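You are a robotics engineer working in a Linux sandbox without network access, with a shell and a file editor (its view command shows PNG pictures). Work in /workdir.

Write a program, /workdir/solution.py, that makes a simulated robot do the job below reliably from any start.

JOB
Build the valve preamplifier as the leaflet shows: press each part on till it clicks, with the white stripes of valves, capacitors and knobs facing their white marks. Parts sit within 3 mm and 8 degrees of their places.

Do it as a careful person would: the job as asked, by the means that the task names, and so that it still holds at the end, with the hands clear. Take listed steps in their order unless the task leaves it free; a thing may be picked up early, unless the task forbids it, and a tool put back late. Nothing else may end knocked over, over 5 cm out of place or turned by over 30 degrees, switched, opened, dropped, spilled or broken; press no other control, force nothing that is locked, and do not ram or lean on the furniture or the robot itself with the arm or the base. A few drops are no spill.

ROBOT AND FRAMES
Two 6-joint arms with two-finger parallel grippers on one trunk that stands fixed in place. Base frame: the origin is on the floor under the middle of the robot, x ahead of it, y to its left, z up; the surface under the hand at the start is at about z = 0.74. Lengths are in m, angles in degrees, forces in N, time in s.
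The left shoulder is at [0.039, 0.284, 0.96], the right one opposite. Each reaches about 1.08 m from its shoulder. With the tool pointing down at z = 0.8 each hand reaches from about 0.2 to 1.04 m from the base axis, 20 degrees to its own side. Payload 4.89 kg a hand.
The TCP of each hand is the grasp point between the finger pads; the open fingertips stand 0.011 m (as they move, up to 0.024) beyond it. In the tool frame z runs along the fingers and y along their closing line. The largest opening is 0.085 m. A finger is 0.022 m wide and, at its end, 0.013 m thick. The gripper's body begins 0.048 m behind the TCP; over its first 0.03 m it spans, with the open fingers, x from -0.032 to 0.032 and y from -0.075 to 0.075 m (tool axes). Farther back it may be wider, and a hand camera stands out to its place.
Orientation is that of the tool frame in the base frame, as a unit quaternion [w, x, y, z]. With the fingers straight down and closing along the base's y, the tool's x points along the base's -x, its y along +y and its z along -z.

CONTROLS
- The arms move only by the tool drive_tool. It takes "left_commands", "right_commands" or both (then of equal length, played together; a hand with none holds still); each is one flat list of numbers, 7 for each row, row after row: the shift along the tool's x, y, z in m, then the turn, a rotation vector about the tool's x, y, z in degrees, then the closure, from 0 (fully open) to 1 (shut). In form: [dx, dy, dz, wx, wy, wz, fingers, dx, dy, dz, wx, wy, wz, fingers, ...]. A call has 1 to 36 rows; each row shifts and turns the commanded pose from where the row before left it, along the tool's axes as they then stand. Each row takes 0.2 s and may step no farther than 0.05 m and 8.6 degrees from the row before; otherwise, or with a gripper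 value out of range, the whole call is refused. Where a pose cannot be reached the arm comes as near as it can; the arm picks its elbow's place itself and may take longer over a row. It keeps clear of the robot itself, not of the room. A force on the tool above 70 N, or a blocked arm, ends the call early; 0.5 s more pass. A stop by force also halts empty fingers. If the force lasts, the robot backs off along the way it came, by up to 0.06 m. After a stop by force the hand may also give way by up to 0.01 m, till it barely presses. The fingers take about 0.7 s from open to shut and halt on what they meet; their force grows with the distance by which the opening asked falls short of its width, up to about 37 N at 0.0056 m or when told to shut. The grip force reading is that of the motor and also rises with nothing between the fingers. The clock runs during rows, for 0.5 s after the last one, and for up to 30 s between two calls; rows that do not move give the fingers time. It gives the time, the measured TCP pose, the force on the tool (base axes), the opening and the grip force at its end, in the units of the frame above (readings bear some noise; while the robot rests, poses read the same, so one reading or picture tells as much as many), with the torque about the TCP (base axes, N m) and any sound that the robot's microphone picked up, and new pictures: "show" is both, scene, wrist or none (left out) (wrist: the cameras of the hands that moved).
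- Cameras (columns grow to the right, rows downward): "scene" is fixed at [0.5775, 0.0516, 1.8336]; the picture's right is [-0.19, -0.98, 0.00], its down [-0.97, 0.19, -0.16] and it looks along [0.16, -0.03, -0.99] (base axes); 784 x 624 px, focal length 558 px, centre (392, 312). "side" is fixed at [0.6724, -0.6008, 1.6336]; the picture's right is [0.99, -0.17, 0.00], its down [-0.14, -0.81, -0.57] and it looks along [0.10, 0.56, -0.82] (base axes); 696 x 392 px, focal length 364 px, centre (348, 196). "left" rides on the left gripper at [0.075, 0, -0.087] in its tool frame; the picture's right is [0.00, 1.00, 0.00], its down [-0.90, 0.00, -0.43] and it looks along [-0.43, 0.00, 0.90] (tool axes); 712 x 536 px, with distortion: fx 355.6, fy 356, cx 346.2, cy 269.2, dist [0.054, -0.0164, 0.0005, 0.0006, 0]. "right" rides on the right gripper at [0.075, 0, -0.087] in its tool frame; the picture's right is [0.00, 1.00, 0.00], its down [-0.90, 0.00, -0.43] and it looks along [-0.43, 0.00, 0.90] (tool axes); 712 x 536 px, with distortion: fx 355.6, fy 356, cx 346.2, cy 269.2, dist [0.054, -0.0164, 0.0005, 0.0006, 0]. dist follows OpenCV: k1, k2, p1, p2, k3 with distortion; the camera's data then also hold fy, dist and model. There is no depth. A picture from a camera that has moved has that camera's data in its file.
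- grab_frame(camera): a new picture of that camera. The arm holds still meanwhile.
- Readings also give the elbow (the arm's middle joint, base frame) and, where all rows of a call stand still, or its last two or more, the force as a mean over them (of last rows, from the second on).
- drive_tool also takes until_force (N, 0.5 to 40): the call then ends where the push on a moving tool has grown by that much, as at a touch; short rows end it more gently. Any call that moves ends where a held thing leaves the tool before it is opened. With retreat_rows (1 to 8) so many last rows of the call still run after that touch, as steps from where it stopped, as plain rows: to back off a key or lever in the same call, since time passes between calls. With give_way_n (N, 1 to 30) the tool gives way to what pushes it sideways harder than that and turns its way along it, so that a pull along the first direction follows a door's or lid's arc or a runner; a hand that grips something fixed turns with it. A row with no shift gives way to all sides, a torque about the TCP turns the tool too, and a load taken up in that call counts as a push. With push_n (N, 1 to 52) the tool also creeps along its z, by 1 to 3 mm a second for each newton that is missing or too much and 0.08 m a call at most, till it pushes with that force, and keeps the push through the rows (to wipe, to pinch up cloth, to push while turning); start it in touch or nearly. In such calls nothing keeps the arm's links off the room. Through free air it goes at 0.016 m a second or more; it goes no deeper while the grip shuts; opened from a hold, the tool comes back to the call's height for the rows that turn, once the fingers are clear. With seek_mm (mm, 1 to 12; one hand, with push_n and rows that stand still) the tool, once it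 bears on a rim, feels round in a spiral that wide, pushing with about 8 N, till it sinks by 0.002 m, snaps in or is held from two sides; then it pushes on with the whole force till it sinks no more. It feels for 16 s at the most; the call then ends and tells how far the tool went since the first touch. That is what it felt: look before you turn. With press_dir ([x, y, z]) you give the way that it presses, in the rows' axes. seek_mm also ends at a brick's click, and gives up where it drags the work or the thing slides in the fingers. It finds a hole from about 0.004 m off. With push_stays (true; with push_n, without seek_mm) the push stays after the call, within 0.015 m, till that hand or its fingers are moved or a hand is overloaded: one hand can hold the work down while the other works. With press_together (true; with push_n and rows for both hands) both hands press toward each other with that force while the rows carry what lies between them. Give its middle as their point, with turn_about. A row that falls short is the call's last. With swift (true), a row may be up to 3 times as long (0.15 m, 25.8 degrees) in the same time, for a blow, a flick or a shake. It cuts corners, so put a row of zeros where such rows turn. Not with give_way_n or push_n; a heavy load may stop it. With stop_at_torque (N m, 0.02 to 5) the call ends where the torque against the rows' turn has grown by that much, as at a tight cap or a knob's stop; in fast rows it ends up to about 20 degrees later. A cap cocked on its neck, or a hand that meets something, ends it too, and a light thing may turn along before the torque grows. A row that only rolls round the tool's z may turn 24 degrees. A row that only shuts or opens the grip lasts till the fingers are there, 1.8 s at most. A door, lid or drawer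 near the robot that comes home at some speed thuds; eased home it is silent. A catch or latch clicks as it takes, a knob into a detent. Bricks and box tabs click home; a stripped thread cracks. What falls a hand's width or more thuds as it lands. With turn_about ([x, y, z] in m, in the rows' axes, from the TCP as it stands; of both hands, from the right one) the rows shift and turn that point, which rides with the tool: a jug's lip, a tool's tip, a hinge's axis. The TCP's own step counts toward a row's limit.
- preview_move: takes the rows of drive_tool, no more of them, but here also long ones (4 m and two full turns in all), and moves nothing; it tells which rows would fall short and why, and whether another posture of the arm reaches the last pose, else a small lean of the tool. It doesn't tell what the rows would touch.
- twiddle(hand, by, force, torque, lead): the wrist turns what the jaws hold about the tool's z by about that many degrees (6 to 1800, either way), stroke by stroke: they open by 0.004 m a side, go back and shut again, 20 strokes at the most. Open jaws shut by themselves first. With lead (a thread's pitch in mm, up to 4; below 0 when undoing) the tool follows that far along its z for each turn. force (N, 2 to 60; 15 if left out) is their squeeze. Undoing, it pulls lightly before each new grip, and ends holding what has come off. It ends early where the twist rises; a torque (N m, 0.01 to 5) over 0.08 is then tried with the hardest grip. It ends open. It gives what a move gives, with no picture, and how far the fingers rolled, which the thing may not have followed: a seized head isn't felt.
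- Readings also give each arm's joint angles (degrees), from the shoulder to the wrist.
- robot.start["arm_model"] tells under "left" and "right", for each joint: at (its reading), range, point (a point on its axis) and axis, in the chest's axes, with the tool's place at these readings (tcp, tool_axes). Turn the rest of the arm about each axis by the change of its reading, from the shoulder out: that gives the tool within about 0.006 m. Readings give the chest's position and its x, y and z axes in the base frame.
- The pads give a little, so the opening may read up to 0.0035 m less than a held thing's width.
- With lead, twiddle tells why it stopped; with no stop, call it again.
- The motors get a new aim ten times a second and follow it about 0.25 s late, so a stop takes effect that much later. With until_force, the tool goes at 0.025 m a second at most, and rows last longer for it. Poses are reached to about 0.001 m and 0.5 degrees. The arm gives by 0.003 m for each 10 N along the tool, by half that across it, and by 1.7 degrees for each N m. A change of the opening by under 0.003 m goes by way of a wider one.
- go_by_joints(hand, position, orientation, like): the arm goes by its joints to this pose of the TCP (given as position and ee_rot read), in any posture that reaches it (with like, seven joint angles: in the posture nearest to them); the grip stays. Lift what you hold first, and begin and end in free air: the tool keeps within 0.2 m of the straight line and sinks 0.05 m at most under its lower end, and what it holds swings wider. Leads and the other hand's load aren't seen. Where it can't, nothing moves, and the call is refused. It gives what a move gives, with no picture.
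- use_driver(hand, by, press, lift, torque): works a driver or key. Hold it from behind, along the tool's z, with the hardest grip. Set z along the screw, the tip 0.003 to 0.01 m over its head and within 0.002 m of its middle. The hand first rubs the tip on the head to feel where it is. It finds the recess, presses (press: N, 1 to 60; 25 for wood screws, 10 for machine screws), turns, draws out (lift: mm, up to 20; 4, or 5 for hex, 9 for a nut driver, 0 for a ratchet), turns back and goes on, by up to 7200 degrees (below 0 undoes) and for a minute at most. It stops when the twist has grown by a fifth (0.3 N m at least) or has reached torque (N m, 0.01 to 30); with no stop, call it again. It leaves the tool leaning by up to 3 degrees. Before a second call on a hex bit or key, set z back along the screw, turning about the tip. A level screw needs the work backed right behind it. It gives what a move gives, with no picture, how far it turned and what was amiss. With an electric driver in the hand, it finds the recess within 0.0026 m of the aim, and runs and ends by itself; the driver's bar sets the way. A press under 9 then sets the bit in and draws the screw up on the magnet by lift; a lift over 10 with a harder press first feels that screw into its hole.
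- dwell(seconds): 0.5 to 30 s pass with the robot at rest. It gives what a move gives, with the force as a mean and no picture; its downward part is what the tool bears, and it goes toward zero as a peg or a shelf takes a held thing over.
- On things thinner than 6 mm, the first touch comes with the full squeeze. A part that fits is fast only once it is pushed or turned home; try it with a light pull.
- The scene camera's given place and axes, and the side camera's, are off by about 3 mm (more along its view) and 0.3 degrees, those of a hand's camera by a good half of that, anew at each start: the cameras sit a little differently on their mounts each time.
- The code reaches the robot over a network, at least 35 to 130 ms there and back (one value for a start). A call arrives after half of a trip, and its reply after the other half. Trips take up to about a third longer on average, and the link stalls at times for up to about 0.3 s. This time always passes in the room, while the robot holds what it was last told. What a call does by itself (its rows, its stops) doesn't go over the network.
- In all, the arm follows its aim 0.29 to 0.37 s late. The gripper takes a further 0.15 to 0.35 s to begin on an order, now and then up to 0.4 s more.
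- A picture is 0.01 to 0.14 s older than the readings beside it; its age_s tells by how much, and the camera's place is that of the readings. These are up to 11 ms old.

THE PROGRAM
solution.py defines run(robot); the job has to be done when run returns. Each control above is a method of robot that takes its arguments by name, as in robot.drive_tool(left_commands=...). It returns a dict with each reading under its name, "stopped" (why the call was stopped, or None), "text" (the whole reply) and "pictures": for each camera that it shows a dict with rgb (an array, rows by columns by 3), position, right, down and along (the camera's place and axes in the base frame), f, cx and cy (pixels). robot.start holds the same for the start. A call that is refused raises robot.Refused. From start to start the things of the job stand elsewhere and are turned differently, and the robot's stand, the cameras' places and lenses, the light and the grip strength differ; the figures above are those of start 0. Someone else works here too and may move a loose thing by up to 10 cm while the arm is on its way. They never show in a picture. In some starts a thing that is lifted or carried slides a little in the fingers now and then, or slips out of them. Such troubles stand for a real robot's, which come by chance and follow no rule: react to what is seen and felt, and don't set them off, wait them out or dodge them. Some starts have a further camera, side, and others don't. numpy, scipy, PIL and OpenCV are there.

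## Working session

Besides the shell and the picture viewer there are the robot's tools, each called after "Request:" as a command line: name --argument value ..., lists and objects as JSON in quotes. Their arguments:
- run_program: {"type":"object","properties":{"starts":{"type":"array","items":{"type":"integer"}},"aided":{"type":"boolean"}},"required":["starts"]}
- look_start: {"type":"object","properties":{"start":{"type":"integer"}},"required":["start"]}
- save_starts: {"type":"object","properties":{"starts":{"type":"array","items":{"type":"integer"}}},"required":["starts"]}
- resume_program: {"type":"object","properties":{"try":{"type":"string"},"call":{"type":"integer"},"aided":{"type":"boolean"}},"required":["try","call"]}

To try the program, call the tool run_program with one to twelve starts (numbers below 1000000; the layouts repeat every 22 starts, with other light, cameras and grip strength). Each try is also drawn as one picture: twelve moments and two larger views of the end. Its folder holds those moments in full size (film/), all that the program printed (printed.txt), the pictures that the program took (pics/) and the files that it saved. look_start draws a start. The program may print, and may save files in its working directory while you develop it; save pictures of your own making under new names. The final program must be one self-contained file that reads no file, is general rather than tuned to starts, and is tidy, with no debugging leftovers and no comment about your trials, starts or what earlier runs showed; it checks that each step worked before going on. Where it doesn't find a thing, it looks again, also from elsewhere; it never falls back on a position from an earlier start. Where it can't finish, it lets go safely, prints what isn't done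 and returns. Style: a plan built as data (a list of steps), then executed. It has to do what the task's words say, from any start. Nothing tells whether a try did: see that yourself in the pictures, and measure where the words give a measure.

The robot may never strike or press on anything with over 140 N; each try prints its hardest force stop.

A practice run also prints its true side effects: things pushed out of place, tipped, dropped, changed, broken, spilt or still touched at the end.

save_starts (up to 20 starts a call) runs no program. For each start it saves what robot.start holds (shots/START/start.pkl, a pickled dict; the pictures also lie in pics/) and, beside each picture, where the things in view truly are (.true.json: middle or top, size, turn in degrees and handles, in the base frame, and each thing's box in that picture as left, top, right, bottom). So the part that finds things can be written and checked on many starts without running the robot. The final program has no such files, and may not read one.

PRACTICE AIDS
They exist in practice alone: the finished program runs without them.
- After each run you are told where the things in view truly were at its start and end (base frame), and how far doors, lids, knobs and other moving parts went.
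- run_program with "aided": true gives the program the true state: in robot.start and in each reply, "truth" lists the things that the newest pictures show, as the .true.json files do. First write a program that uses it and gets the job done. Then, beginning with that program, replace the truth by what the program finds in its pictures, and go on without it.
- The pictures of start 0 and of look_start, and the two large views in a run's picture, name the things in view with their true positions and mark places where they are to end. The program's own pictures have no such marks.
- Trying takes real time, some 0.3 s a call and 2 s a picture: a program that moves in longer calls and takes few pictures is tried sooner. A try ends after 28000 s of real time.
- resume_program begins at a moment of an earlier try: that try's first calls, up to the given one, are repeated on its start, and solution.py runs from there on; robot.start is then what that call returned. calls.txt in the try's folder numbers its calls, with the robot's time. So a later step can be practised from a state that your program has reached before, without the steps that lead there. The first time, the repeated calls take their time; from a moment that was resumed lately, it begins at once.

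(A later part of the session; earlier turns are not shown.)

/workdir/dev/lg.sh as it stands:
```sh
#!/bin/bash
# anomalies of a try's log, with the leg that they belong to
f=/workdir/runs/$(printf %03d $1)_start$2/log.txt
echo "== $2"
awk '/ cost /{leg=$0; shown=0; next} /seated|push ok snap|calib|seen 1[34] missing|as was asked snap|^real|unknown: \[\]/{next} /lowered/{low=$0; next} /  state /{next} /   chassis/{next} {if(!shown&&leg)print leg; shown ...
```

Request:
run_program --starts '[88,89,90,91,92,95,96,98,99,101,104,107]' --aided true

```text
start 88: the program ran to its end; ended at 983 s after 389 calls; force stops 0; side effects: none; picture: runs/013_start88/film.png
truly, at the start (base frame, m): preamp chassis middle [0.809, -0.052, 0.774], turned -90.0 degrees; valve middle [0.658, 0.089, 0.78], turned 4.0 degrees; valve shield middle [0.959, -0.129, 0.774], turned 29.0 degrees; valve middle [0.627, 0.238, 0.78], turned -76.0 degrees; valve shield middle [0.821, -0.421, 0.774], turned 77.0 degrees; valve middle [0.987, 0.022, 0.78], turned 98.0 degrees; valve shield middle [0.793, -0.284, 0.774], turned -43.0 degrees; transformer middle [0.822, 0.392, 0.774], turned -134.0 degrees; transformer middle [1.016, 0.273, 0.774], turned -116.0 degrees; capacitor middle [0.801, 0.341, 0.754], turned 106.0 degrees; capacitor middle [0.771, 0.254, 0.771], turned -61.0 degrees; large knob middle [0.957, -0.233, 0.75], turned 116.0 degrees; small knob middle [0.686, 0.012, 0.75], turned 82.0 degrees; small knob middle [0.7, -0.357, 0.75], turned 82.0 degrees; large knob middle [0.641, -0.173, 0.75], turned 81.0 degrees; valve board middle [0.805, 0.217, 0.748], turned -91.0 degrees
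truly, at the end (base frame, m): preamp chassis middle [0.809, -0.052, 0.774], turned -90.0 degrees; valve middle [0.861, 0.006, 0.838], turned -91.0 degrees; valve shield middle [0.86, -0.11, 0.828], turned 60.0 degrees; valve middle [0.861, -0.052, 0.838], turned -91.0 degrees; valve shield middle [0.861, 0.006, 0.828], turned 152.0 degrees; valve middle [0.86, -0.11, 0.838], turned -89.0 degrees; valve shield middle [0.861, -0.052, 0.828], turned 16.0 degrees; transformer middle [0.862, 0.066, 0.832], turned 90.0 degrees; transformer middle [0.86, -0.17, 0.832], turned 90.0 degrees; capacitor middle [0.804, -0.14, 0.824], turned -90.0 degrees; capacitor middle [0.805, 0.036, 0.824], turned -90.0 degrees; large knob middle [0.752, -0.163, 0.807], turned -92.0 degrees; small knob middle [0.752, -0.091, 0.807], turned -91.0 degrees; small knob middle [0.753, -0.011, 0.807], turned -91.0 degrees; large knob middle [0.754, 0.061, 0.807], turned -90.0 degrees
The preamplifier is built.
real 1477 in robot calls 959 pictures 76

start 89: the program ran to its end; ended at 1311 s after 492 calls; force stops 0; side effects: none; picture: runs/013_start89/film.png
truly, at the start (base frame, m): preamp chassis middle [0.8, 0.07, 0.774], turned -90.0 degrees; valve middle [0.759, 0.469, 0.78], turned 38.0 degrees; valve shield middle [0.802, -0.261, 0.774], turned 87.0 degrees; valve middle [0.763, 0.284, 0.785], turned -117.0 degrees; valve shield middle [0.923, -0.327, 0.774], turned -145.0 degrees; valve middle [0.656, 0.006, 0.78], turned 119.0 degrees; valve shield middle [0.953, 0.069, 0.774], turned 165.0 degrees; transformer middle [0.845, 0.354, 0.779], turned -84.0 degrees; transformer middle [0.662, 0.206, 0.774], turned -96.0 degrees; capacitor middle [0.907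, 0.509, 0.754], turned 148.0 degrees; capacitor middle [0.674, 0.14, 0.754], turned 133.0 degrees; large knob middle [0.672, -0.145, 0.75], turned 96.0 degrees; small knob middle [0.669, -0.22, 0.75], turned 166.0 degrees; small knob middle [0.9, -0.191, 0.75], turned -71.0 degrees; large knob middle [0.938, -0.032, 0.75], turned 88.0 degrees; valve board middle [0.799, 0.319, 0.748], turned -92.0 degrees
truly, at the end (base frame, m): preamp chassis middle [0.8, 0.069, 0.774], turned -90.0 degrees; valve middle [0.852, 0.128, 0.838], turned -90.0 degrees; valve shield middle [0.852, 0.069, 0.828], turned 147.0 degrees; valve middle [0.852, 0.011, 0.838], turned -90.0 degrees; valve shield middle [0.852, 0.127, 0.828], turned -71.0 degrees; valve middle [0.852, 0.07, 0.838], turned -90.0 degrees; valve shield middle [0.852, 0.011, 0.828], turned 105.0 degrees; transformer middle [0.852, 0.188, 0.832], turned -90.0 degrees; transformer middle [0.852, -0.049, 0.832], turned -90.0 degrees; capacitor middle [0.796, 0.157, 0.824], turned -90.0 degrees; capacitor middle [0.796, -0.019, 0.824], turned -90.0 degrees; large knob middle [0.744, 0.182, 0.807], turned -90.0 degrees; small knob middle [0.744, 0.03, 0.807], turned -91.0 degrees; small knob middle [0.744, 0.11, 0.807], turned -89.0 degrees; large knob middle [0.744, -0.042, 0.807], turned -90.0 degrees
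The preamplifier is built.
real 1964 in robot calls 1349 pictures 87

start 90: the program ran to its end; ended at 895 s after 339 calls; force stops 0; side effects: none; picture: runs/013_start90/film.png
truly, at the start (base frame, m): preamp chassis middle [0.831, 0.078, 0.774], turned 180.0 degrees; valve middle [0.809, 0.447, 0.78], turned 133.0 degrees; valve shield middle [0.832, -0.29, 0.774], turned -118.0 degrees; valve middle [0.849, 0.211, 0.78], turned 22.0 degrees; valve shield middle [0.85, -0.125, 0.774], turned 154.0 degrees; valve middle [0.633, 0.298, 0.78], turned 54.0 degrees; valve shield middle [0.894, -0.214, 0.774], turned -71.0 degrees; transformer middle [0.661, 0.216, 0.774], turned -14.0 degrees; transformer middle [1.088, 0.223, 0.774], turned -12.0 degrees; capacitor middle [0.621, 0.112, 0.754], turned -21.0 degrees; capacitor middle [0.807, 0.2, 0.754], turned 69.0 degrees; large knob middle [0.964, -0.094, 0.75], turned -35.0 degrees; small knob middle [0.642, 0.06, 0.75], turned 57.0 degrees; small knob middle [0.773, -0.055, 0.75], turned -41.0 degrees; large knob middle [0.671, -0.154, 0.75], turned 57.0 degrees; valve board middle [0.81, 0.32, 0.748], turned -90.0 degrees
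truly, at the end (base frame, m): preamp chassis middle [0.831, 0.078, 0.774], turned 180.0 degrees; valve middle [0.831, 0.027, 0.838], turned 180.0 degrees; valve shield middle [0.831, 0.027, 0.829], turned -103.0 degrees; valve middle [0.773, 0.027, 0.838], turned -179.0 degrees; valve shield middle [0.889, 0.026, 0.828], turned 169.0 degrees; valve middle [0.889, 0.026, 0.838], turned 179.0 degrees; valve shield middle [0.773, 0.027, 0.828], turned -42.0 degrees; transformer middle [0.949, 0.026, 0.832], turned 180.0 degrees; transformer middle [0.712, 0.027, 0.832], turned 0.0 degrees; capacitor middle [0.743, 0.083, 0.824], turned 180.0 degrees; capacitor middle [0.919, 0.082, 0.824], turned 180.0 degrees; large knob middle [0.719, 0.135, 0.807], turned 179.0 degrees; small knob middle [0.791, 0.134, 0.807], turned 179.0 degrees; small knob middle [0.871, 0.134, 0.807], turned 178.0 degrees; large knob middle [0.944, 0.134, 0.808], turned -179.0 degrees
The preamplifier is built.
real 1452 in robot calls 874 pictures 63

start 91: the program ran to its end; ended at 816 s after 331 calls; force stops 0; side effects: none; picture: runs/013_start91/film.png
truly, at the start (base frame, m): preamp chassis middle [0.799, 0.032, 0.774], turned -91.0 degrees; valve middle [0.669, 0.134, 0.78], turned 137.0 degrees; valve shield middle [0.719, -0.307, 0.774], turned -43.0 degrees; valve middle [0.781, 0.246, 0.785], turned -116.0 degrees; valve shield middle [0.948, -0.21, 0.774], turned 82.0 degrees; valve middle [0.636, 0.217, 0.78], turned 134.0 degrees; valve shield middle [1.041, -0.288, 0.774], turned 60.0 degrees; transformer middle [0.939, 0.089, 0.774], turned -147.0 degrees; transformer middle [0.924, 0.243, 0.779], turned -97.0 degrees; capacitor middle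 [0.632, 0.003, 0.753], turned -63.0 degrees; capacitor middle [0.669, 0.451, 0.754], turned -14.0 degrees; large knob middle [0.896, -0.343, 0.75], turned 100.0 degrees; small knob middle [0.642, -0.236, 0.75], turned -147.0 degrees; small knob middle [0.892, -0.218, 0.75], turned -14.0 degrees; large knob middle [0.72, -0.165, 0.75], turned -51.0 degrees; valve board middle [0.817, 0.281, 0.748], turned -91.0 degrees
truly, at the end (base frame, m): preamp chassis middle [0.799, 0.031, 0.774], turned -91.0 degrees; valve middle [0.849, -0.028, 0.838], turned -91.0 degrees; valve shield middle [0.851, 0.03, 0.828], turned 10.0 degrees; valve middle [0.851, 0.03, 0.838], turned -91.0 degrees; valve shield middle [0.852, 0.088, 0.828], turned 140.0 degrees; valve middle [0.852, 0.088, 0.838], turned -91.0 degrees; valve shield middle [0.849, -0.028, 0.828], turned 110.0 degrees; transformer middle [0.853, 0.147, 0.832], turned 89.0 degrees; transformer middle [0.848, -0.087, 0.832], turned -91.0 degrees; capacitor middle [0.793, -0.056, 0.824], turned -91.0 degrees; capacitor middle [0.797, 0.12, 0.824], turned -91.0 degrees; large knob middle [0.74, -0.079, 0.807], turned -91.0 degrees; small knob middle [0.744, 0.073, 0.807], turned -91.0 degrees; small knob middle [0.742, -0.007, 0.807], turned -92.0 degrees; large knob middle [0.745, 0.145, 0.807], turned -91.0 degrees
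The preamplifier is built.
real 1316 in robot calls 825 pictures 58

start 92: the program ran to its end; ended at 841 s after 365 calls; force stops 0; side effects: none; picture: runs/013_start92/film.png
truly, at the start (base frame, m): preamp chassis middle [0.798, -0.073, 0.774], turned -90.0 degrees; valve middle [0.652, -0.029, 0.78], turned -116.0 degrees; valve shield middle [0.832, -0.425, 0.774], turned -135.0 degrees; valve middle [1.011, -0.093, 0.78], turned 12.0 degrees; valve shield middle [0.721, -0.367, 0.774], turned 171.0 degrees; valve middle [0.946, -0.032, 0.78], turned 147.0 degrees; valve shield middle [0.664, -0.11, 0.774], turned 81.0 degrees; transformer middle [0.681, 0.318, 0.774], turned 123.0 degrees; transformer middle [0.918, 0.134, 0.779], turned -96.0 degrees; capacitor middle [0.668, 0.06, 0.754], turned 143.0 degrees; capacitor middle [0.832, 0.327, 0.754], turned 85.0 degrees; large knob middle [0.801, -0.336, 0.75], turned -144.0 degrees; small knob middle [0.939, -0.136, 0.75], turned -62.0 degrees; small knob middle [0.886, -0.302, 0.75], turned 100.0 degrees; large knob middle [0.637, -0.275, 0.75], turned -136.0 degrees; valve board middle [0.81, 0.17, 0.748], turned -90.0 degrees
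truly, at the end (base frame, m): preamp chassis middle [0.797, -0.073, 0.774], turned -90.0 degrees; valve middle [0.849, -0.131, 0.838], turned -89.0 degrees; valve shield middle [0.849, -0.015, 0.828], turned -60.0 degrees; valve middle [0.849, -0.015, 0.838], turned -91.0 degrees; valve shield middle [0.849, -0.131, 0.828], turned -144.0 degrees; valve middle [0.849, -0.074, 0.838], turned -89.0 degrees; valve shield middle [0.849, -0.073, 0.829], turned 107.0 degrees; transformer middle [0.85, 0.044, 0.832], turned 90.0 degrees; transformer middle [0.849, -0.191, 0.832], turned -90.0 degrees; capacitor middle [0.793, -0.161, 0.824], turned -90.0 degrees; capacitor middle [0.794, 0.015, 0.824], turned -90.0 degrees; large knob middle [0.741, -0.185, 0.807], turned -90.0 degrees; small knob middle [0.741, -0.033, 0.807], turned -90.0 degrees; small knob middle [0.741, -0.113, 0.807], turned -90.0 degrees; large knob middle [0.741, 0.039, 0.807], turned -90.0 degrees
The preamplifier is built.
real 1301 in robot calls 821 pictures 62

start 95: the program ran to its end; ended at 868 s after 332 calls; force stops 0; side effects: none; picture: runs/013_start95/film.png
truly, at the start (base frame, m): preamp chassis middle [0.803, -0.02, 0.774], turned -86.0 degrees; valve middle [1.0, 0.087, 0.78], turned -6.0 degrees; valve shield middle [0.734, -0.441, 0.774], turned -158.0 degrees; valve middle [0.654, 0.019, 0.78], turned -39.0 degrees; valve shield middle [0.905, -0.32, 0.774], turned 66.0 degrees; valve middle [1.001, 0.032, 0.78], turned 156.0 degrees; valve shield middle [0.928, -0.237, 0.774], turned 104.0 degrees; transformer middle [0.98, -0.058, 0.774], turned -65.0 degrees; transformer middle [0.669, 0.341, 0.774], turned 52.0 degrees; capacitor middle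 [0.642, 0.289, 0.754], turned 10.0 degrees; capacitor middle [0.841, 0.35, 0.754], turned -56.0 degrees; large knob middle [0.861, -0.238, 0.75], turned -58.0 degrees; small knob middle [0.667, -0.247, 0.75], turned -148.0 degrees; small knob middle [0.741, -0.235, 0.75], turned -14.0 degrees; large knob middle [0.662, -0.085, 0.75], turned -16.0 degrees; valve board middle [0.81, 0.22, 0.748], turned -90.0 degrees
truly, at the end (base frame, m): preamp chassis middle [0.803, -0.02, 0.774], turned -86.0 degrees; valve middle [0.858, -0.074, 0.838], turned -85.0 degrees; valve shield middle [0.855, -0.017, 0.828], turned -80.0 degrees; valve middle [0.855, -0.017, 0.838], turned -86.0 degrees; valve shield middle [0.851, 0.041, 0.828], turned 129.0 degrees; valve middle [0.851, 0.041, 0.838], turned -85.0 degrees; valve shield middle [0.858, -0.075, 0.828], turned 167.0 degrees; transformer middle [0.847, 0.101, 0.832], turned -86.0 degrees; transformer middle [0.863, -0.134, 0.832], turned 94.0 degrees; capacitor middle [0.793, 0.068, 0.824], turned -86.0 degrees; capacitor middle [0.804, -0.108, 0.824], turned -86.0 degrees; large knob middle [0.74, 0.088, 0.807], turned -86.0 degrees; small knob middle [0.744, 0.016, 0.807], turned -86.0 degrees; small knob middle [0.749, -0.063, 0.807], turned -80.0 degrees; large knob middle [0.754, -0.135, 0.807], turned -86.0 degrees
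The preamplifier is built.
real 1317 in robot calls 827 pictures 63

start 96: the program ran to its end; ended at 948 s after 344 calls; force stops 0; side effects: none; picture: runs/013_start96/film.png
truly, at the start (base frame, m): preamp chassis middle [0.785, -0.155, 0.774], turned -88.0 degrees; valve middle [0.65, -0.054, 0.78], turned -111.0 degrees; valve shield middle [0.719, -0.393, 0.774], turned 39.0 degrees; valve middle [1.012, 0.005, 0.78], turned -111.0 degrees; valve shield middle [0.909, -0.476, 0.774], turned -72.0 degrees; valve middle [0.75, 0.305, 0.78], turned 26.0 degrees; valve shield middle [0.855, -0.363, 0.774], turned 55.0 degrees; transformer middle [0.927, 0.265, 0.774], turned -170.0 degrees; transformer middle [0.985, -0.122, 0.774], turned -65.0 degrees; capacitor middle [0.774, 0.27, 0.754], turned -101.0 degrees; capacitor middle [0.783, 0.231, 0.754], turned 75.0 degrees; large knob middle [0.665, -0.48, 0.75], turned 90.0 degrees; small knob middle [0.647, -0.391, 0.75], turned 147.0 degrees; small knob middle [0.638, -0.202, 0.75], turned -96.0 degrees; large knob middle [0.927, -0.231, 0.75], turned 89.0 degrees; valve board middle [0.81, 0.12, 0.748], turned -90.0 degrees
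truly, at the end (base frame, m): preamp chassis middle [0.785, -0.155, 0.774], turned -88.0 degrees; valve middle [0.834, -0.095, 0.838], turned -87.0 degrees; valve shield middle [0.839, -0.211, 0.828], turned 100.0 degrees; valve middle [0.838, -0.211, 0.838], turned -87.0 degrees; valve shield middle [0.837, -0.153, 0.828], turned -10.0 degrees; valve middle [0.837, -0.153, 0.838], turned -87.0 degrees; valve shield middle [0.834, -0.095, 0.828], turned 101.0 degrees; transformer middle [0.832, -0.035, 0.832], turned 92.0 degrees; transformer middle [0.841, -0.271, 0.832], turned -88.0 degrees; capacitor middle [0.777, -0.068, 0.823], turned -88.0 degrees; capacitor middle [0.784, -0.243, 0.823], turned -88.0 degrees; large knob middle [0.724, -0.046, 0.807], turned -88.0 degrees; small knob middle [0.73, -0.198, 0.807], turned -87.0 degrees; small knob middle [0.727, -0.118, 0.807], turned -88.0 degrees; large knob middle [0.733, -0.27, 0.807], turned -88.0 degrees
The preamplifier is built.
real 1380 in robot calls 874 pictures 73

start 98: the program ran to its end; ended at 988 s after 355 calls; force stops 0; side effects: none; picture: runs/013_start98/film.png
truly, at the start (base frame, m): preamp chassis middle [0.842, 0.084, 0.774], turned 179.0 degrees; valve middle [0.685, -0.082, 0.78], turned 20.0 degrees; valve shield middle [0.77, -0.101, 0.774], turned 136.0 degrees; valve middle [0.636, 0.226, 0.78], turned 56.0 degrees; valve shield middle [0.877, -0.139, 0.774], turned -163.0 degrees; valve middle [0.794, 0.495, 0.78], turned 167.0 degrees; valve shield middle [0.686, -0.259, 0.774], turned -91.0 degrees; transformer middle [0.855, 0.356, 0.779], turned -82.0 degrees; transformer middle [0.94, 0.474, 0.774], turned 109.0 degrees; capacitor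 middle [0.645, 0.327, 0.754], turned -1.0 degrees; capacitor middle [0.768, 0.415, 0.754], turned -58.0 degrees; large knob middle [0.943, -0.117, 0.75], turned 86.0 degrees; small knob middle [0.652, -0.032, 0.75], turned -13.0 degrees; small knob middle [0.918, -0.235, 0.75], turned 3.0 degrees; large knob middle [0.801, -0.215, 0.75], turned 13.0 degrees; valve board middle [0.81, 0.32, 0.748], turned -90.0 degrees
truly, at the end (base frame, m): preamp chassis middle [0.842, 0.084, 0.774], turned 179.0 degrees; valve middle [0.783, 0.033, 0.838], turned 179.0 degrees; valve shield middle [0.841, 0.032, 0.828], turned 150.0 degrees; valve middle [0.899, 0.031, 0.838], turned 178.0 degrees; valve shield middle [0.783, 0.033, 0.828], turned -149.0 degrees; valve middle [0.841, 0.032, 0.838], turned 178.0 degrees; valve shield middle [0.899, 0.031, 0.828], turned -63.0 degrees; transformer middle [0.959, 0.03, 0.832], turned 179.0 degrees; transformer middle [0.723, 0.034, 0.832], turned 179.0 degrees; capacitor middle [0.929, 0.086, 0.83], turned 179.0 degrees; capacitor middle [0.754, 0.09, 0.824], turned 179.0 degrees; large knob middle [0.731, 0.142, 0.807], turned 179.0 degrees; small knob middle [0.883, 0.139, 0.807], turned 179.0 degrees; small knob middle [0.803, 0.141, 0.807], turned 179.0 degrees; large knob middle [0.955, 0.138, 0.807], turned 179.0 degrees
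Not done: left capacitor
real 1539 in robot calls 1046 pictures 65

start 99: the program ran to its end; ended at 2928 s after 1158 calls; force stops 0; side effects: none; picture: runs/013_start99/film.png
truly, at the start (base frame, m): preamp chassis middle [0.795, -0.13, 0.774], turned -90.0 degrees; valve middle [0.656, 0.017, 0.78], turned 49.0 degrees; valve shield middle [0.973, -0.439, 0.774], turned 14.0 degrees; valve middle [0.772, 0.091, 0.785], turned -117.0 degrees; valve shield middle [0.937, -0.127, 0.774], turned 159.0 degrees; valve middle [0.988, 0.041, 0.78], turned -39.0 degrees; valve shield middle [0.657, -0.239, 0.774], turned -59.0 degrees; transformer middle [0.74, 0.287, 0.774], turned 159.0 degrees; transformer middle [0.978, -0.038, 0.774], turned 28.0 degrees; capacitor middle [0.667, 0.24, 0.753], turned -160.0 degrees; capacitor middle [0.993, 0.11, 0.754], turned 99.0 degrees; large knob middle [0.864, -0.343, 0.75], turned -165.0 degrees; small knob middle [0.895, -0.408, 0.75], turned -159.0 degrees; small knob middle [0.686, -0.342, 0.75], turned -22.0 degrees; large knob middle [0.693, -0.536, 0.75], turned 136.0 degrees; valve board middle [0.809, 0.126, 0.748], turned -92.0 degrees
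truly, at the end (base frame, m): preamp chassis middle [0.795, -0.13, 0.774], turned -90.0 degrees; valve middle [0.847, -0.129, 0.838], turned -90.0 degrees; valve shield middle [0.846, -0.072, 0.828], turned 89.0 degrees; valve middle [0.847, -0.187, 0.838], turned -90.0 degrees; valve shield middle [0.847, -0.188, 0.828], turned -35.0 degrees; valve middle [0.846, -0.072, 0.838], turned -90.0 degrees; valve shield middle [0.847, -0.13, 0.828], turned -13.0 degrees; transformer middle [0.846, -0.012, 0.832], turned 90.0 degrees; transformer middle [0.847, -0.248, 0.832], turned -90.0 degrees; capacitor middle [0.791, -0.218, 0.824], turned -90.0 degrees; capacitor middle [0.791, -0.042, 0.824], turned -90.0 degrees; large knob middle [0.739, -0.242, 0.807], turned -90.0 degrees; small knob middle [0.739, -0.09, 0.807], turned -91.0 degrees; small knob middle [0.739, -0.17, 0.807], turned -90.0 degrees; large knob middle [0.738, -0.018, 0.807], turned -91.0 degrees
The preamplifier is built.
real 3430 in robot calls 2563 pictures 258

start 101: the program ran to its end; ended at 898 s after 296 calls; force stops 0; side effects: va transformer1 on the floor; picture: runs/013_start101/film.png
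truly, at the start (base frame, m): preamp chassis middle [0.824, -0.096, 0.774], turned 180.0 degrees; valve middle [0.906, 0.25, 0.78], turned -106.0 degrees; valve shield middle [0.731, -0.36, 0.774], turned 84.0 degrees; valve middle [0.797, 0.224, 0.78], turned -117.0 degrees; valve shield middle [0.835, -0.315, 0.774], turned 8.0 degrees; valve middle [0.622, -0.033, 0.78], turned 154.0 degrees; valve shield middle [0.844, -0.496, 0.774], turned 48.0 degrees; transformer middle [0.855, 0.156, 0.779], turned -82.0 degrees; transformer middle [1.008, 0.155, 0.774], turned -96.0 degrees; capacitor middle [0.679, 0.254, 0.754], turned -89.0 degrees; capacitor middle [1.03, -0.018, 0.754], turned -170.0 degrees; large knob middle [0.965, -0.522, 0.75], turned 112.0 degrees; small knob middle [0.652, -0.281, 0.75], turned -2.0 degrees; small knob middle [0.741, -0.288, 0.75], turned 46.0 degrees; large knob middle [0.982, -0.392, 0.75], turned 16.0 degrees; valve board middle [0.81, 0.12, 0.748], turned -90.0 degrees
truly, at the end (base frame, m): preamp chassis middle [0.823, -0.096, 0.774], turned 180.0 degrees; valve middle [0.765, -0.147, 0.838], turned 179.0 degrees; valve shield middle [0.765, -0.147, 0.828], turned 98.0 degrees; valve middle [0.881, -0.148, 0.838], turned 179.0 degrees; valve shield middle [0.881, -0.148, 0.828], turned 23.0 degrees; valve middle [0.823, -0.148, 0.838], turned -179.0 degrees; valve shield middle [0.823, -0.148, 0.828], turned 77.0 degrees; transformer middle [0.94, -0.149, 0.832], turned 180.0 degrees; transformer middle [0.269, 0.023, 0.023], turned -109.0 degrees; capacitor middle [0.911, -0.092, 0.824], turned 179.0 degrees; capacitor middle [1.041, 0.007, 0.753], turned -171.0 degrees; large knob middle [0.965, -0.522, 0.75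], turned 112.0 degrees; small knob middle [0.652, -0.281, 0.75], turned -2.0 degrees; small knob middle [0.741, -0.288, 0.75], turned 46.0 degrees; large knob middle [0.982, -0.392, 0.75], turned 16.0 degrees; preamp leaflet middle [1.171, -0.095, 0.873], turned -93.0 degrees
aborted by the logger
real 1476 in robot calls 773 pictures 86

start 104: the program ran to its end; ended at 866 s after 354 calls; force stops 0; side effects: none; picture: runs/013_start104/film.png
truly, at the start (base frame, m): preamp chassis middle [0.838, -0.093, 0.774], turned -89.0 degrees; valve middle [0.754, 0.279, 0.78], turned 67.0 degrees; valve shield middle [0.769, -0.344, 0.774], turned -113.0 degrees; valve middle [0.664, -0.029, 0.78], turned -99.0 degrees; valve shield middle [0.814, -0.491, 0.774], turned -180.0 degrees; valve middle [0.684, -0.092, 0.78], turned 3.0 degrees; valve shield middle [0.922, -0.44, 0.774], turned 34.0 degrees; transformer middle [0.821, 0.336, 0.774], turned 51.0 degrees; transformer middle [0.997, 0.161, 0.774], turned -47.0 degrees; capacitor middle [0.67, 0.058, 0.754], turned 63.0 degrees; capacitor middle [0.97, -0.074, 0.754], turned 21.0 degrees; large knob middle [0.706, -0.414, 0.75], turned -68.0 degrees; small knob middle [0.979, -0.002, 0.75], turned -132.0 degrees; small knob middle [0.675, -0.305, 0.75], turned -73.0 degrees; large knob middle [0.697, -0.169, 0.75], turned 45.0 degrees; valve board middle [0.81, 0.17, 0.748], turned -90.0 degrees
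truly, at the end (base frame, m): preamp chassis middle [0.838, -0.093, 0.774], turned -89.0 degrees; valve middle [0.891, -0.15, 0.838], turned -89.0 degrees; valve shield middle [0.891, -0.15, 0.828], turned -52.0 degrees; valve middle [0.89, -0.091, 0.838], turned -89.0 degrees; valve shield middle [0.89, -0.092, 0.829], turned -103.0 degrees; valve middle [0.889, -0.034, 0.838], turned -89.0 degrees; valve shield middle [0.889, -0.034, 0.828], turned 110.0 degrees; transformer middle [0.888, 0.026, 0.832], turned -89.0 degrees; transformer middle [0.891, -0.209, 0.832], turned 91.0 degrees; capacitor middle [0.833, -0.005, 0.824], turned -89.0 degrees; capacitor middle [0.836, -0.181, 0.824], turned -89.0 degrees; large knob middle [0.78, 0.018, 0.808], turned -89.0 degrees; small knob middle [0.783, -0.134, 0.807], turned -88.0 degrees; small knob middle [0.781, -0.054, 0.807], turned -88.0 degrees; large knob middle [0.784, -0.206, 0.807], turned -88.0 degrees
The preamplifier is built.
real 1347 in robot calls 857 pictures 61

start 107: the program ran to its end; ended at 851 s after 336 calls; force stops 0; side effects: none; picture: runs/013_start107/film.png
truly, at the start (base frame, m): preamp chassis middle [0.8, -0.13, 0.774], turned -90.0 degrees; valve middle [0.919, 0.279, 0.78], turned 109.0 degrees; valve shield middle [0.729, -0.377, 0.774], turned 175.0 degrees; valve middle [0.652, 0.152, 0.78], turned -169.0 degrees; valve shield middle [0.896, -0.453, 0.774], turned -131.0 degrees; valve middle [0.677, 0.28, 0.78], turned 129.0 degrees; valve shield middle [0.777, -0.493, 0.774], turned -106.0 degrees; transformer middle [0.872, 0.172, 0.779], turned -79.0 degrees; transformer middle [0.942, -0.238, 0.774], turned 148.0 degrees; capacitor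 middle [0.92, -0.006, 0.753], turned 160.0 degrees; capacitor middle [0.759, 0.247, 0.754], turned -83.0 degrees; large knob middle [0.655, -0.171, 0.75], turned 78.0 degrees; small knob middle [0.989, -0.338, 0.75], turned -95.0 degrees; small knob middle [0.685, -0.459, 0.75], turned -44.0 degrees; large knob middle [0.811, -0.379, 0.75], turned 62.0 degrees; valve board middle [0.828, 0.134, 0.748], turned -87.0 degrees
truly, at the end (base frame, m): preamp chassis middle [0.8, -0.13, 0.774], turned -90.0 degrees; valve middle [0.851, -0.188, 0.838], turned -90.0 degrees; valve shield middle [0.852, -0.188, 0.828], turned -129.0 degrees; valve middle [0.852, -0.13, 0.838], turned -90.0 degrees; valve shield middle [0.852, -0.072, 0.828], turned -71.0 degrees; valve middle [0.851, -0.072, 0.838], turned -90.0 degrees; valve shield middle [0.852, -0.13, 0.828], turned -46.0 degrees; transformer middle [0.852, -0.012, 0.832], turned -90.0 degrees; transformer middle [0.852, -0.248, 0.832], turned 90.0 degrees; capacitor middle [0.796, -0.042, 0.824], turned -90.0 degrees; capacitor middle [0.795, -0.218, 0.824], turned -90.0 degrees; large knob middle [0.744, -0.018, 0.807], turned -89.0 degrees; small knob middle [0.744, -0.17, 0.807], turned -91.0 degrees; small knob middle [0.744, -0.09, 0.807], turned -90.0 degrees; large knob middle [0.744, -0.242, 0.807], turned -90.0 degrees
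The preamplifier is built.
real 1423 in robot calls 828 pictures 67
```

```bash
cd /workdir; for s in 98 101 89; do W=170 dev/lg.sh 13 $s 50 | grep -v "pull True"; done; grep -h "pull" runs/013*/log.txt | awk '{print $4,$NF}' | tr '\n' ' '
```

```text
== 98
 49 149 prepared; unknown: [('valve[0.685, -0.083, 0.786]', True, False)]
202 563 left capacitor: capacitor[0.702, 0.352, 0.777] left tilt 30 h 33 w 26 seat cost 0.5
215 592 lowered 10.6 err[-0.0, -0.0, -0.0] yaw-1 tilt0/0
216 609 l push F [-1.7, -3.3, 8.7] w 0.0267 [-0.0051, 0.0019, -0.0001]
220 614 lowered 10.6 notruth
221 623 l push ok F [-1.9, 0.1, 3.4] w 0.0267 [-0.001, 0.0027, -0.0013]
222 640 l push F [-6.0, 4.2, 9.1] w 0.0267 [-0.002, -0.0003, 0.0001]
225 653 l push ok F [-3.9, 0.6, 3.0] w 0.027 [-0.0012, 0.0002, -0.0021]
228 673 l push F [-2.4, 6.4, 10.1] w 0.0268 [-0.0022, -0.0009, -0.0002]
338 943 knob LEVEL: black knob[0.942, -0.118, 0.75] right tilt 15 h 31 w 34 seat cost 0.7
Not done: left capacitor
== 101
 45 131 prepared; unknown: [('capacitor[1.03, -0.023, 0.753]L', True, False)]
 45 131 valve V2: capacitor[1.03, -0.023, 0.753]L right tilt 81 h 23 w 42 to [0.667, -0.48, 0.753]L cost 20.5
Setback: did not close on the capacitor
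 58 197 valve V2: capacitor[1.029, -0.024, 0.753]L right tilt 81 h 23 w 42 to [0.667, -0.48, 0.753]L cost 20.6
Setback: did not close on the capacitor
188 568 transformer OUTPUT: yellow transformer[0.688, 0.355, 0.78] left tilt 0 h 45 w 37 seat cost 0.2
186 565 lowered -0.2 err[-1.0, 0.0, 0.0] yaw180 tilt0/0
Setback: the yellow transformer has left the fingers
194 584 l the held thing left the tool thud F [0.3, 0.1, -1.5] w 0.0001
Setback: no yellow transformer is to be found
239 699 left capacitor: capacitor[0.703, 0.154, 0.777] left tilt 30 h 33 w 26 seat cost 0.6
250 735 lowered 9.6 err[-1.0, 1.0, -0.0] yaw0 tilt0/0
Setback: no grip brings a capacitor to its seat
aborted by the logger
== 89
 40 130 seen -valve[0.8, 0.302, 0.771]L
 52 167 prepared; unknown: [('valve[0.76, 0.469, 0.786]', True, False)]
101 298 valve V1: valve[0.688, 0.486, 0.786] left tilt 0 h 50 w 30 seat cost 0.5
116 341 seen +valve[0.762, 0.283, 0.791]
301 806 right capacitor: capacitor[0.747, -0.285, 0.753]L right tilt 60 h 34 w 26 seat cost 2.9
314 833 lowered 11.1 err[0.0, -0.0, -0.0] yaw-163 tilt0/0
315 850 r push F [3.3, -0.5, 8.7] w 0.0262 [-0.0021, -0.0056, -0.0001]
320 856 lowered 10.7 notruth
321 874 r push F [-1.5, -2.7, 6.4] w 0.0262 [-0.0046, 0.0033, 0.0]
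327 880 lowered 10.9 notruth
328 898 r push F [5.5, -5.5, 7.3] w 0.0267 [-0.0034, -0.0004, -0.0014]
332 902 lowered 10.3 notruth
333 920 r push F [2.8, -1.8, 8.0] w 0.0266 [-0.0006, -0.0055, -0.0004]
337 925 lowered 10.1 notruth
338 942 r push F [2.5, 2.1, 8.2] w 0.0266 [0.0059, -0.0086, -0.0003]
344 948 lowered 10.1 notruth
345 966 r push F [-2.5, -2.8, 6.4] w 0.0266 [-0.0047, 0.0025, 0.0]
Setback: right capacitor did not click
363 1009 right capacitor: capacitor[0.747, -0.284, 0.753]L right tilt 60 h 34 w 26 to [0.695, 0.359, 0.756] cost 7.3
374 1037 lowered 16.4 err[-1.0, -0.0, 0.0] yaw-3 tilt0/1
Setback: the capacitor does not come to rest
477 1269 knob LEVEL: black knob[0.688, -0.366, 0.75] right tilt 0 h 32 w 34 seat cost 0.6
The preamplifier is built.
True -8.5] False -0.5] True ] True -8.3] True -6.1] True -5.1] True -7.3] True -5.2] False -3.9] True -6.8] True -11.3] True -5.1] False 0.1] True -6.6] True -8.8] False ] True -9.6] True -10.5] True -5.5] True -5.4] True -8.3] True -8.2] False -0.7] True -10.9] True -8.4] True -6.4] True -5.7] True ] True 4.5] 
```

```bash
cd /workdir && grep -E "cost|Setback|seen|left the" runs/013_start99/log.txt | sed 's/  */ /g' | cut -c1-150 | awk 'NR<12 || (NR>14 && NR<52)'; cat /tmp/d1.txt /tmp/d2.txt
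```

```text
 3 6 seen 14 missing []
 47 144 valve V2: valve[0.657, 0.018, 0.786] right tilt 0 h 50 w 30 seat cost 0.5
 60 198 valve V1: valve[0.989, 0.041, 0.786] left tilt 30 h 49 w 30 seat cost 0.6
 75 238 valve V3: valve[0.772, 0.092, 0.791] right tilt 0 h 50 w 30 to [0.703, -0.435, 0.751] cost 4.0
 97 290 valve V3: valve[0.703, -0.433, 0.786] right tilt 30 h 29 w 30 to [0.703, -0.435, 0.751] cost 3.7
119 343 valve V3: valve[0.702, -0.434, 0.786] right tilt 30 h 29 w 30 to [0.703, -0.435, 0.751] cost 3.7
139 397 valve V3: valve[0.704, -0.434, 0.786] right tilt 30 h 29 w 30 to [0.703, -0.435, 0.751] cost 3.7
158 449 valve V3: valve[0.704, -0.435, 0.786] right tilt 30 h 29 w 30 to [0.703, -0.435, 0.751] cost 3.7
180 503 valve V3: valve[0.704, -0.435, 0.786] right tilt 30 h 29 w 30 to [0.703, -0.435, 0.751] cost 3.7
201 557 valve V3: valve[0.703, -0.435, 0.786] right tilt 30 h 29 w 30 to [0.703, -0.435, 0.751] cost 3.7
222 610 valve V3: valve[0.704, -0.434, 0.786] right tilt 30 h 29 w 30 to [0.703, -0.435, 0.751] cost 3.7
303 826 valve V3: valve[0.704, -0.435, 0.786] right tilt 30 h 29 w 30 to [0.703, -0.435, 0.751] cost 3.7
Setback: valve V3 takes too many carries
328 888 valve V3: valve[0.705, -0.434, 0.786] right tilt 30 h 29 w 30 to [0.703, -0.435, 0.751] cost 3.7
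349 942 valve V3: valve[0.704, -0.434, 0.786] right tilt 30 h 29 w 30 to [0.703, -0.435, 0.751] cost 3.7
368 994 valve V3: valve[0.702, -0.434, 0.786] right tilt 30 h 29 w 30 to [0.703, -0.435, 0.751] cost 3.7
390 1050 valve V3: valve[0.701, -0.435, 0.786] right tilt 30 h 29 w 30 to [0.703, -0.435, 0.751] cost 3.7
414 1106 valve V3: valve[0.702, -0.434, 0.786] right tilt 30 h 29 w 30 to [0.703, -0.435, 0.751] cost 3.7
435 1160 valve V3: valve[0.703, -0.435, 0.786] right tilt 30 h 29 w 30 to [0.703, -0.435, 0.751] cost 3.7
455 1214 valve V3: valve[0.701, -0.435, 0.786] right tilt 30 h 29 w 30 to [0.703, -0.435, 0.751] cost 3.7
476 1268 valve V3: valve[0.703, -0.434, 0.786] right tilt 30 h 29 w 30 to [0.703, -0.435, 0.751] cost 3.7
496 1321 valve V3: valve[0.703, -0.434, 0.786] right tilt 30 h 29 w 30 to [0.703, -0.435, 0.751] cost 3.7
515 1371 valve V3: valve[0.703, -0.435, 0.786] right tilt 30 h 29 w 30 to [0.703, -0.435, 0.751] cost 3.7
538 1424 valve V3: valve[0.703, -0.435, 0.786] right tilt 30 h 29 w 30 to [0.703, -0.435, 0.751] cost 3.7
561 1478 valve V3: valve[0.702, -0.434, 0.786] right tilt 30 h 29 w 30 to [0.703, -0.435, 0.751] cost 3.7
Setback: valve V3 takes too many carries
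584 1535 valve V3: valve[0.703, -0.435, 0.786] right tilt 30 h 29 w 30 to [0.703, -0.435, 0.751] cost 3.7
607 1589 valve V3: valve[0.704, -0.435, 0.786] right tilt 30 h 29 w 30 to [0.703, -0.435, 0.751] cost 3.7
628 1642 valve V3: valve[0.703, -0.434, 0.786] right tilt 30 h 29 w 30 to [0.703, -0.435, 0.751] cost 3.7
650 1698 valve V3: valve[0.703, -0.435, 0.786] right tilt 30 h 29 w 30 to [0.703, -0.435, 0.751] cost 3.7
671 1753 valve V3: valve[0.702, -0.435, 0.786] right tilt 30 h 29 w 30 to [0.703, -0.435, 0.751] cost 3.7
692 1807 valve V3: valve[0.702, -0.435, 0.786] right tilt 30 h 29 w 30 to [0.703, -0.435, 0.751] cost 3.7
716 1864 valve V3: valve[0.704, -0.436, 0.786] right tilt 30 h 29 w 30 to [0.703, -0.435, 0.751] cost 3.7
739 1921 valve V3: valve[0.703, -0.434, 0.786] right tilt 30 h 29 w 30 to [0.703, -0.435, 0.751] cost 3.7
759 1974 valve V3: valve[0.702, -0.434, 0.786] right tilt 30 h 29 w 30 to [0.703, -0.435, 0.751] cost 3.7
782 2030 valve V3: valve[0.702, -0.434, 0.786] right tilt 30 h 29 w 30 to [0.703, -0.435, 0.751] cost 3.7
805 2086 valve V3: valve[0.703, -0.435, 0.786] right tilt 30 h 29 w 30 to [0.703, -0.435, 0.751] cost 3.7
830 2144 valve V3: valve[0.702, -0.435, 0.786] right tilt 30 h 29 w 30 to [0.703, -0.435, 0.751] cost 3.7
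Setback: valve V3 takes too many carries
855 2208 valve V3: valve[0.703, -0.434, 0.786] right tilt 30 h 29 w 30 to [0.703, -0.435, 0.751] cost 3.7
876 2263 valve V3: valve[0.702, -0.434, 0.786] right tilt 30 h 29 w 30 to [0.703, -0.435, 0.751] cost 3.7
899 2320 valve V3: valve[0.702, -0.434, 0.786] right tilt 30 h 29 w 30 to [0.703, -0.435, 0.751] cost 3.7
Setback: the left arm was stopped on its way
922 2382 valve V3: valve[0.703, -0.435, 0.786] right tilt 30 h 29 w 30 to [0.703, -0.435, 0.751] cost 3.8
942 2435 valve V3: valve[0.702, -0.433, 0.786] right tilt 0 h 50 w 30 seat cost 0.4
960 2482 shield V2: shield[0.657, -0.238, 0.774] right tilt 0 h 62 w 44 seat cost 0.1
972 2511 shield V1: shield[0.974, -0.439, 0.774] right tilt 15 h 62 w 44 seat cost 0.2
988 2542 shield V3: shield[0.938, -0.126, 0.774] right tilt 15 h 62 w 44 seat cost 0.9
3 valve lying [ 1.03 -0.08] axis 30 gap 28 route
9 black knob down [ 0.74 -0.31] axis 0 gap 43 route
14 red knob down [ 0.94 -0.12] axis 0 gap 39 grip
16 yellow transformer lying [0.94 0.06] axis 44 gap 19 grip
31 black knob down [ 1.   -0.05] axis 0 gap 38 route
47 red knob lying [ 0.92 -0.15] axis 115 gap 14 grip
57 capacitor lying [ 1.04 -0.06] axis 142 gap 12 grip
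58 shield down [ 1.08 -0.2 ] axis 0 gap 22 route
61 shield down [ 0.88 -0.57] axis 0 gap 268 route
67 shield down [ 0.97 -0.4 ] axis 0 gap 75 route
68 green transformer up [1.1  0.16] axis 0 gap 45 grip
74 black knob down [ 0.65 -0.19] axis 0 gap 131 route
84 red knob down [ 0.78 -0.18] axis 0 gap 83 route
87 yellow transformer down [0.93 0.22] axis 0 gap 1 grip
100 red knob down [ 1.03 -0.23] axis 0 gap 57 grip
101 black knob down [ 1.12 -0.25] axis 0 gap 55 route
104 red knob down [ 0.92 -0.25] axis 0 gap 109 route
107 capacitor down [0.69 0.05] axis 0 gap 6 route
113 valve lying [0.98 0.03] axis 61 gap 8 grip
120 red knob down [ 0.68 -0.16] axis 0 gap 66 route
141 red knob down [ 0.75 -0.3 ] axis 0 gap 70 route
147 black knob down [ 1.01 -0.4 ] axis 0 gap 105 route
158 black knob down [ 1.02 -0.23] axis 0 gap 15 route
163 red knob down [ 0.78 -0.43] axis 0 gap 166 route
166 red knob down [ 0.65 -0.09] axis 0 gap 21 route
171 valve lying [ 1.08 -0.07] axis 98 gap 3 grip
172 valve lying [ 0.68 -0.11] axis 79 gap 9 grip
181 red knob down [ 0.9 -0.2] axis 0 gap 58 route
191 black knob down [ 0.81 -0.33] axis 0 gap 95 route
201 black knob down [ 1.06 -0.27] axis 0 gap 73 route
{2: 80, 1: 38, None: 30, 3: 66, 4: 3, 5: 1} 3 9 14 16 31 47 57 58 61 67 68 74 84 87 100 101 104 107 113 120 141 147 158 163 166 171 172 181 191 201
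220 black knob down [ 0.74 -0.26] axis 0 gap 6 route
224 yellow transformer lying [ 1.01 -0.16] axis 105 gap 28 grip
229 black knob down [ 1.04 -0.08] axis 0 gap 9 route
238 shield down [0.95 0.04] axis 0 gap 37 grip
240 capacitor lying [0.99 0.14] axis 134 gap 28 grip
241 shield down [ 0.9  -0.52] axis 0 gap 217 route
245 shield down [ 0.87 -0.32] axis 0 gap 143 route
246 shield down [ 0.94 -0.27] axis 0 gap 113 route
247 red knob down [ 0.73 -0.01] axis 0 gap 15 route
248 capacitor down [0.67 0.01] axis 0 gap 22 route
252 yellow transformer lying [0.97 0.05] axis 79 gap 4 grip
274 black knob down [ 0.96 -0.1 ] axis 0 gap 60 route
283 red knob down [ 0.95 -0.17] axis 0 gap 46 grip
285 valve lying [1.08 0.37] axis 104 gap 92 grip
304 yellow transformer lying [ 1.   -0.15] axis 76 gap 19 grip
305 red knob down [ 0.69 -0.  ] axis 0 gap 53 route
321 capacitor down [1.01 0.16] axis 0 gap 20 route
325 green transformer down [0.86 0.23] axis 0 gap 11 route
332 valve lying [ 0.95 -0.03] axis 57 gap 28 grip
336 black knob down [ 0.95 -0.39] axis 0 gap 146 route
353 red knob down [ 0.94 -0.15] axis 0 gap 43 grip
365 red knob lying [ 0.92 -0.11] axis 24 gap 13 grip
369 red knob lying [ 0.99 -0.24] axis 149 gap 27 grip
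373 black knob down [ 1.04 -0.05] axis 0 gap 2 route
375 black knob down [ 1.11 -0.21] axis 0 gap 28 grip
386 shield down [ 0.96 -0.5 ] axis 0 gap 251 route
400 valve lying [ 1.   -0.09] axis 137 gap 5 grip
404 shield down [ 0.86 -0.4 ] axis 0 gap 203 route
411 valve lying [0.89 0.05] axis 172 gap 1 grip
412 capacitor lying [0.96 0.17] axis 113 gap 8 grip
416 valve lying [0.68 0.06] axis 88 gap 16 grip
417 black knob down [ 0.67 -0.07] axis 0 gap 90 route
419 black knob down [ 0.71 -0.15] axis 0 gap 47 route
424 red knob down [ 0.69 -0.  ] axis 0 gap 56 route
{None: 34, 1: 45, 3: 57, 2: 76, 4: 2} 220 224 229 238 240 241 245 246 247 248 252 274 283 285 304 305 321 325 332 336 353 365 369 373 375 386 400 404 411 412 416 417 419 424
```

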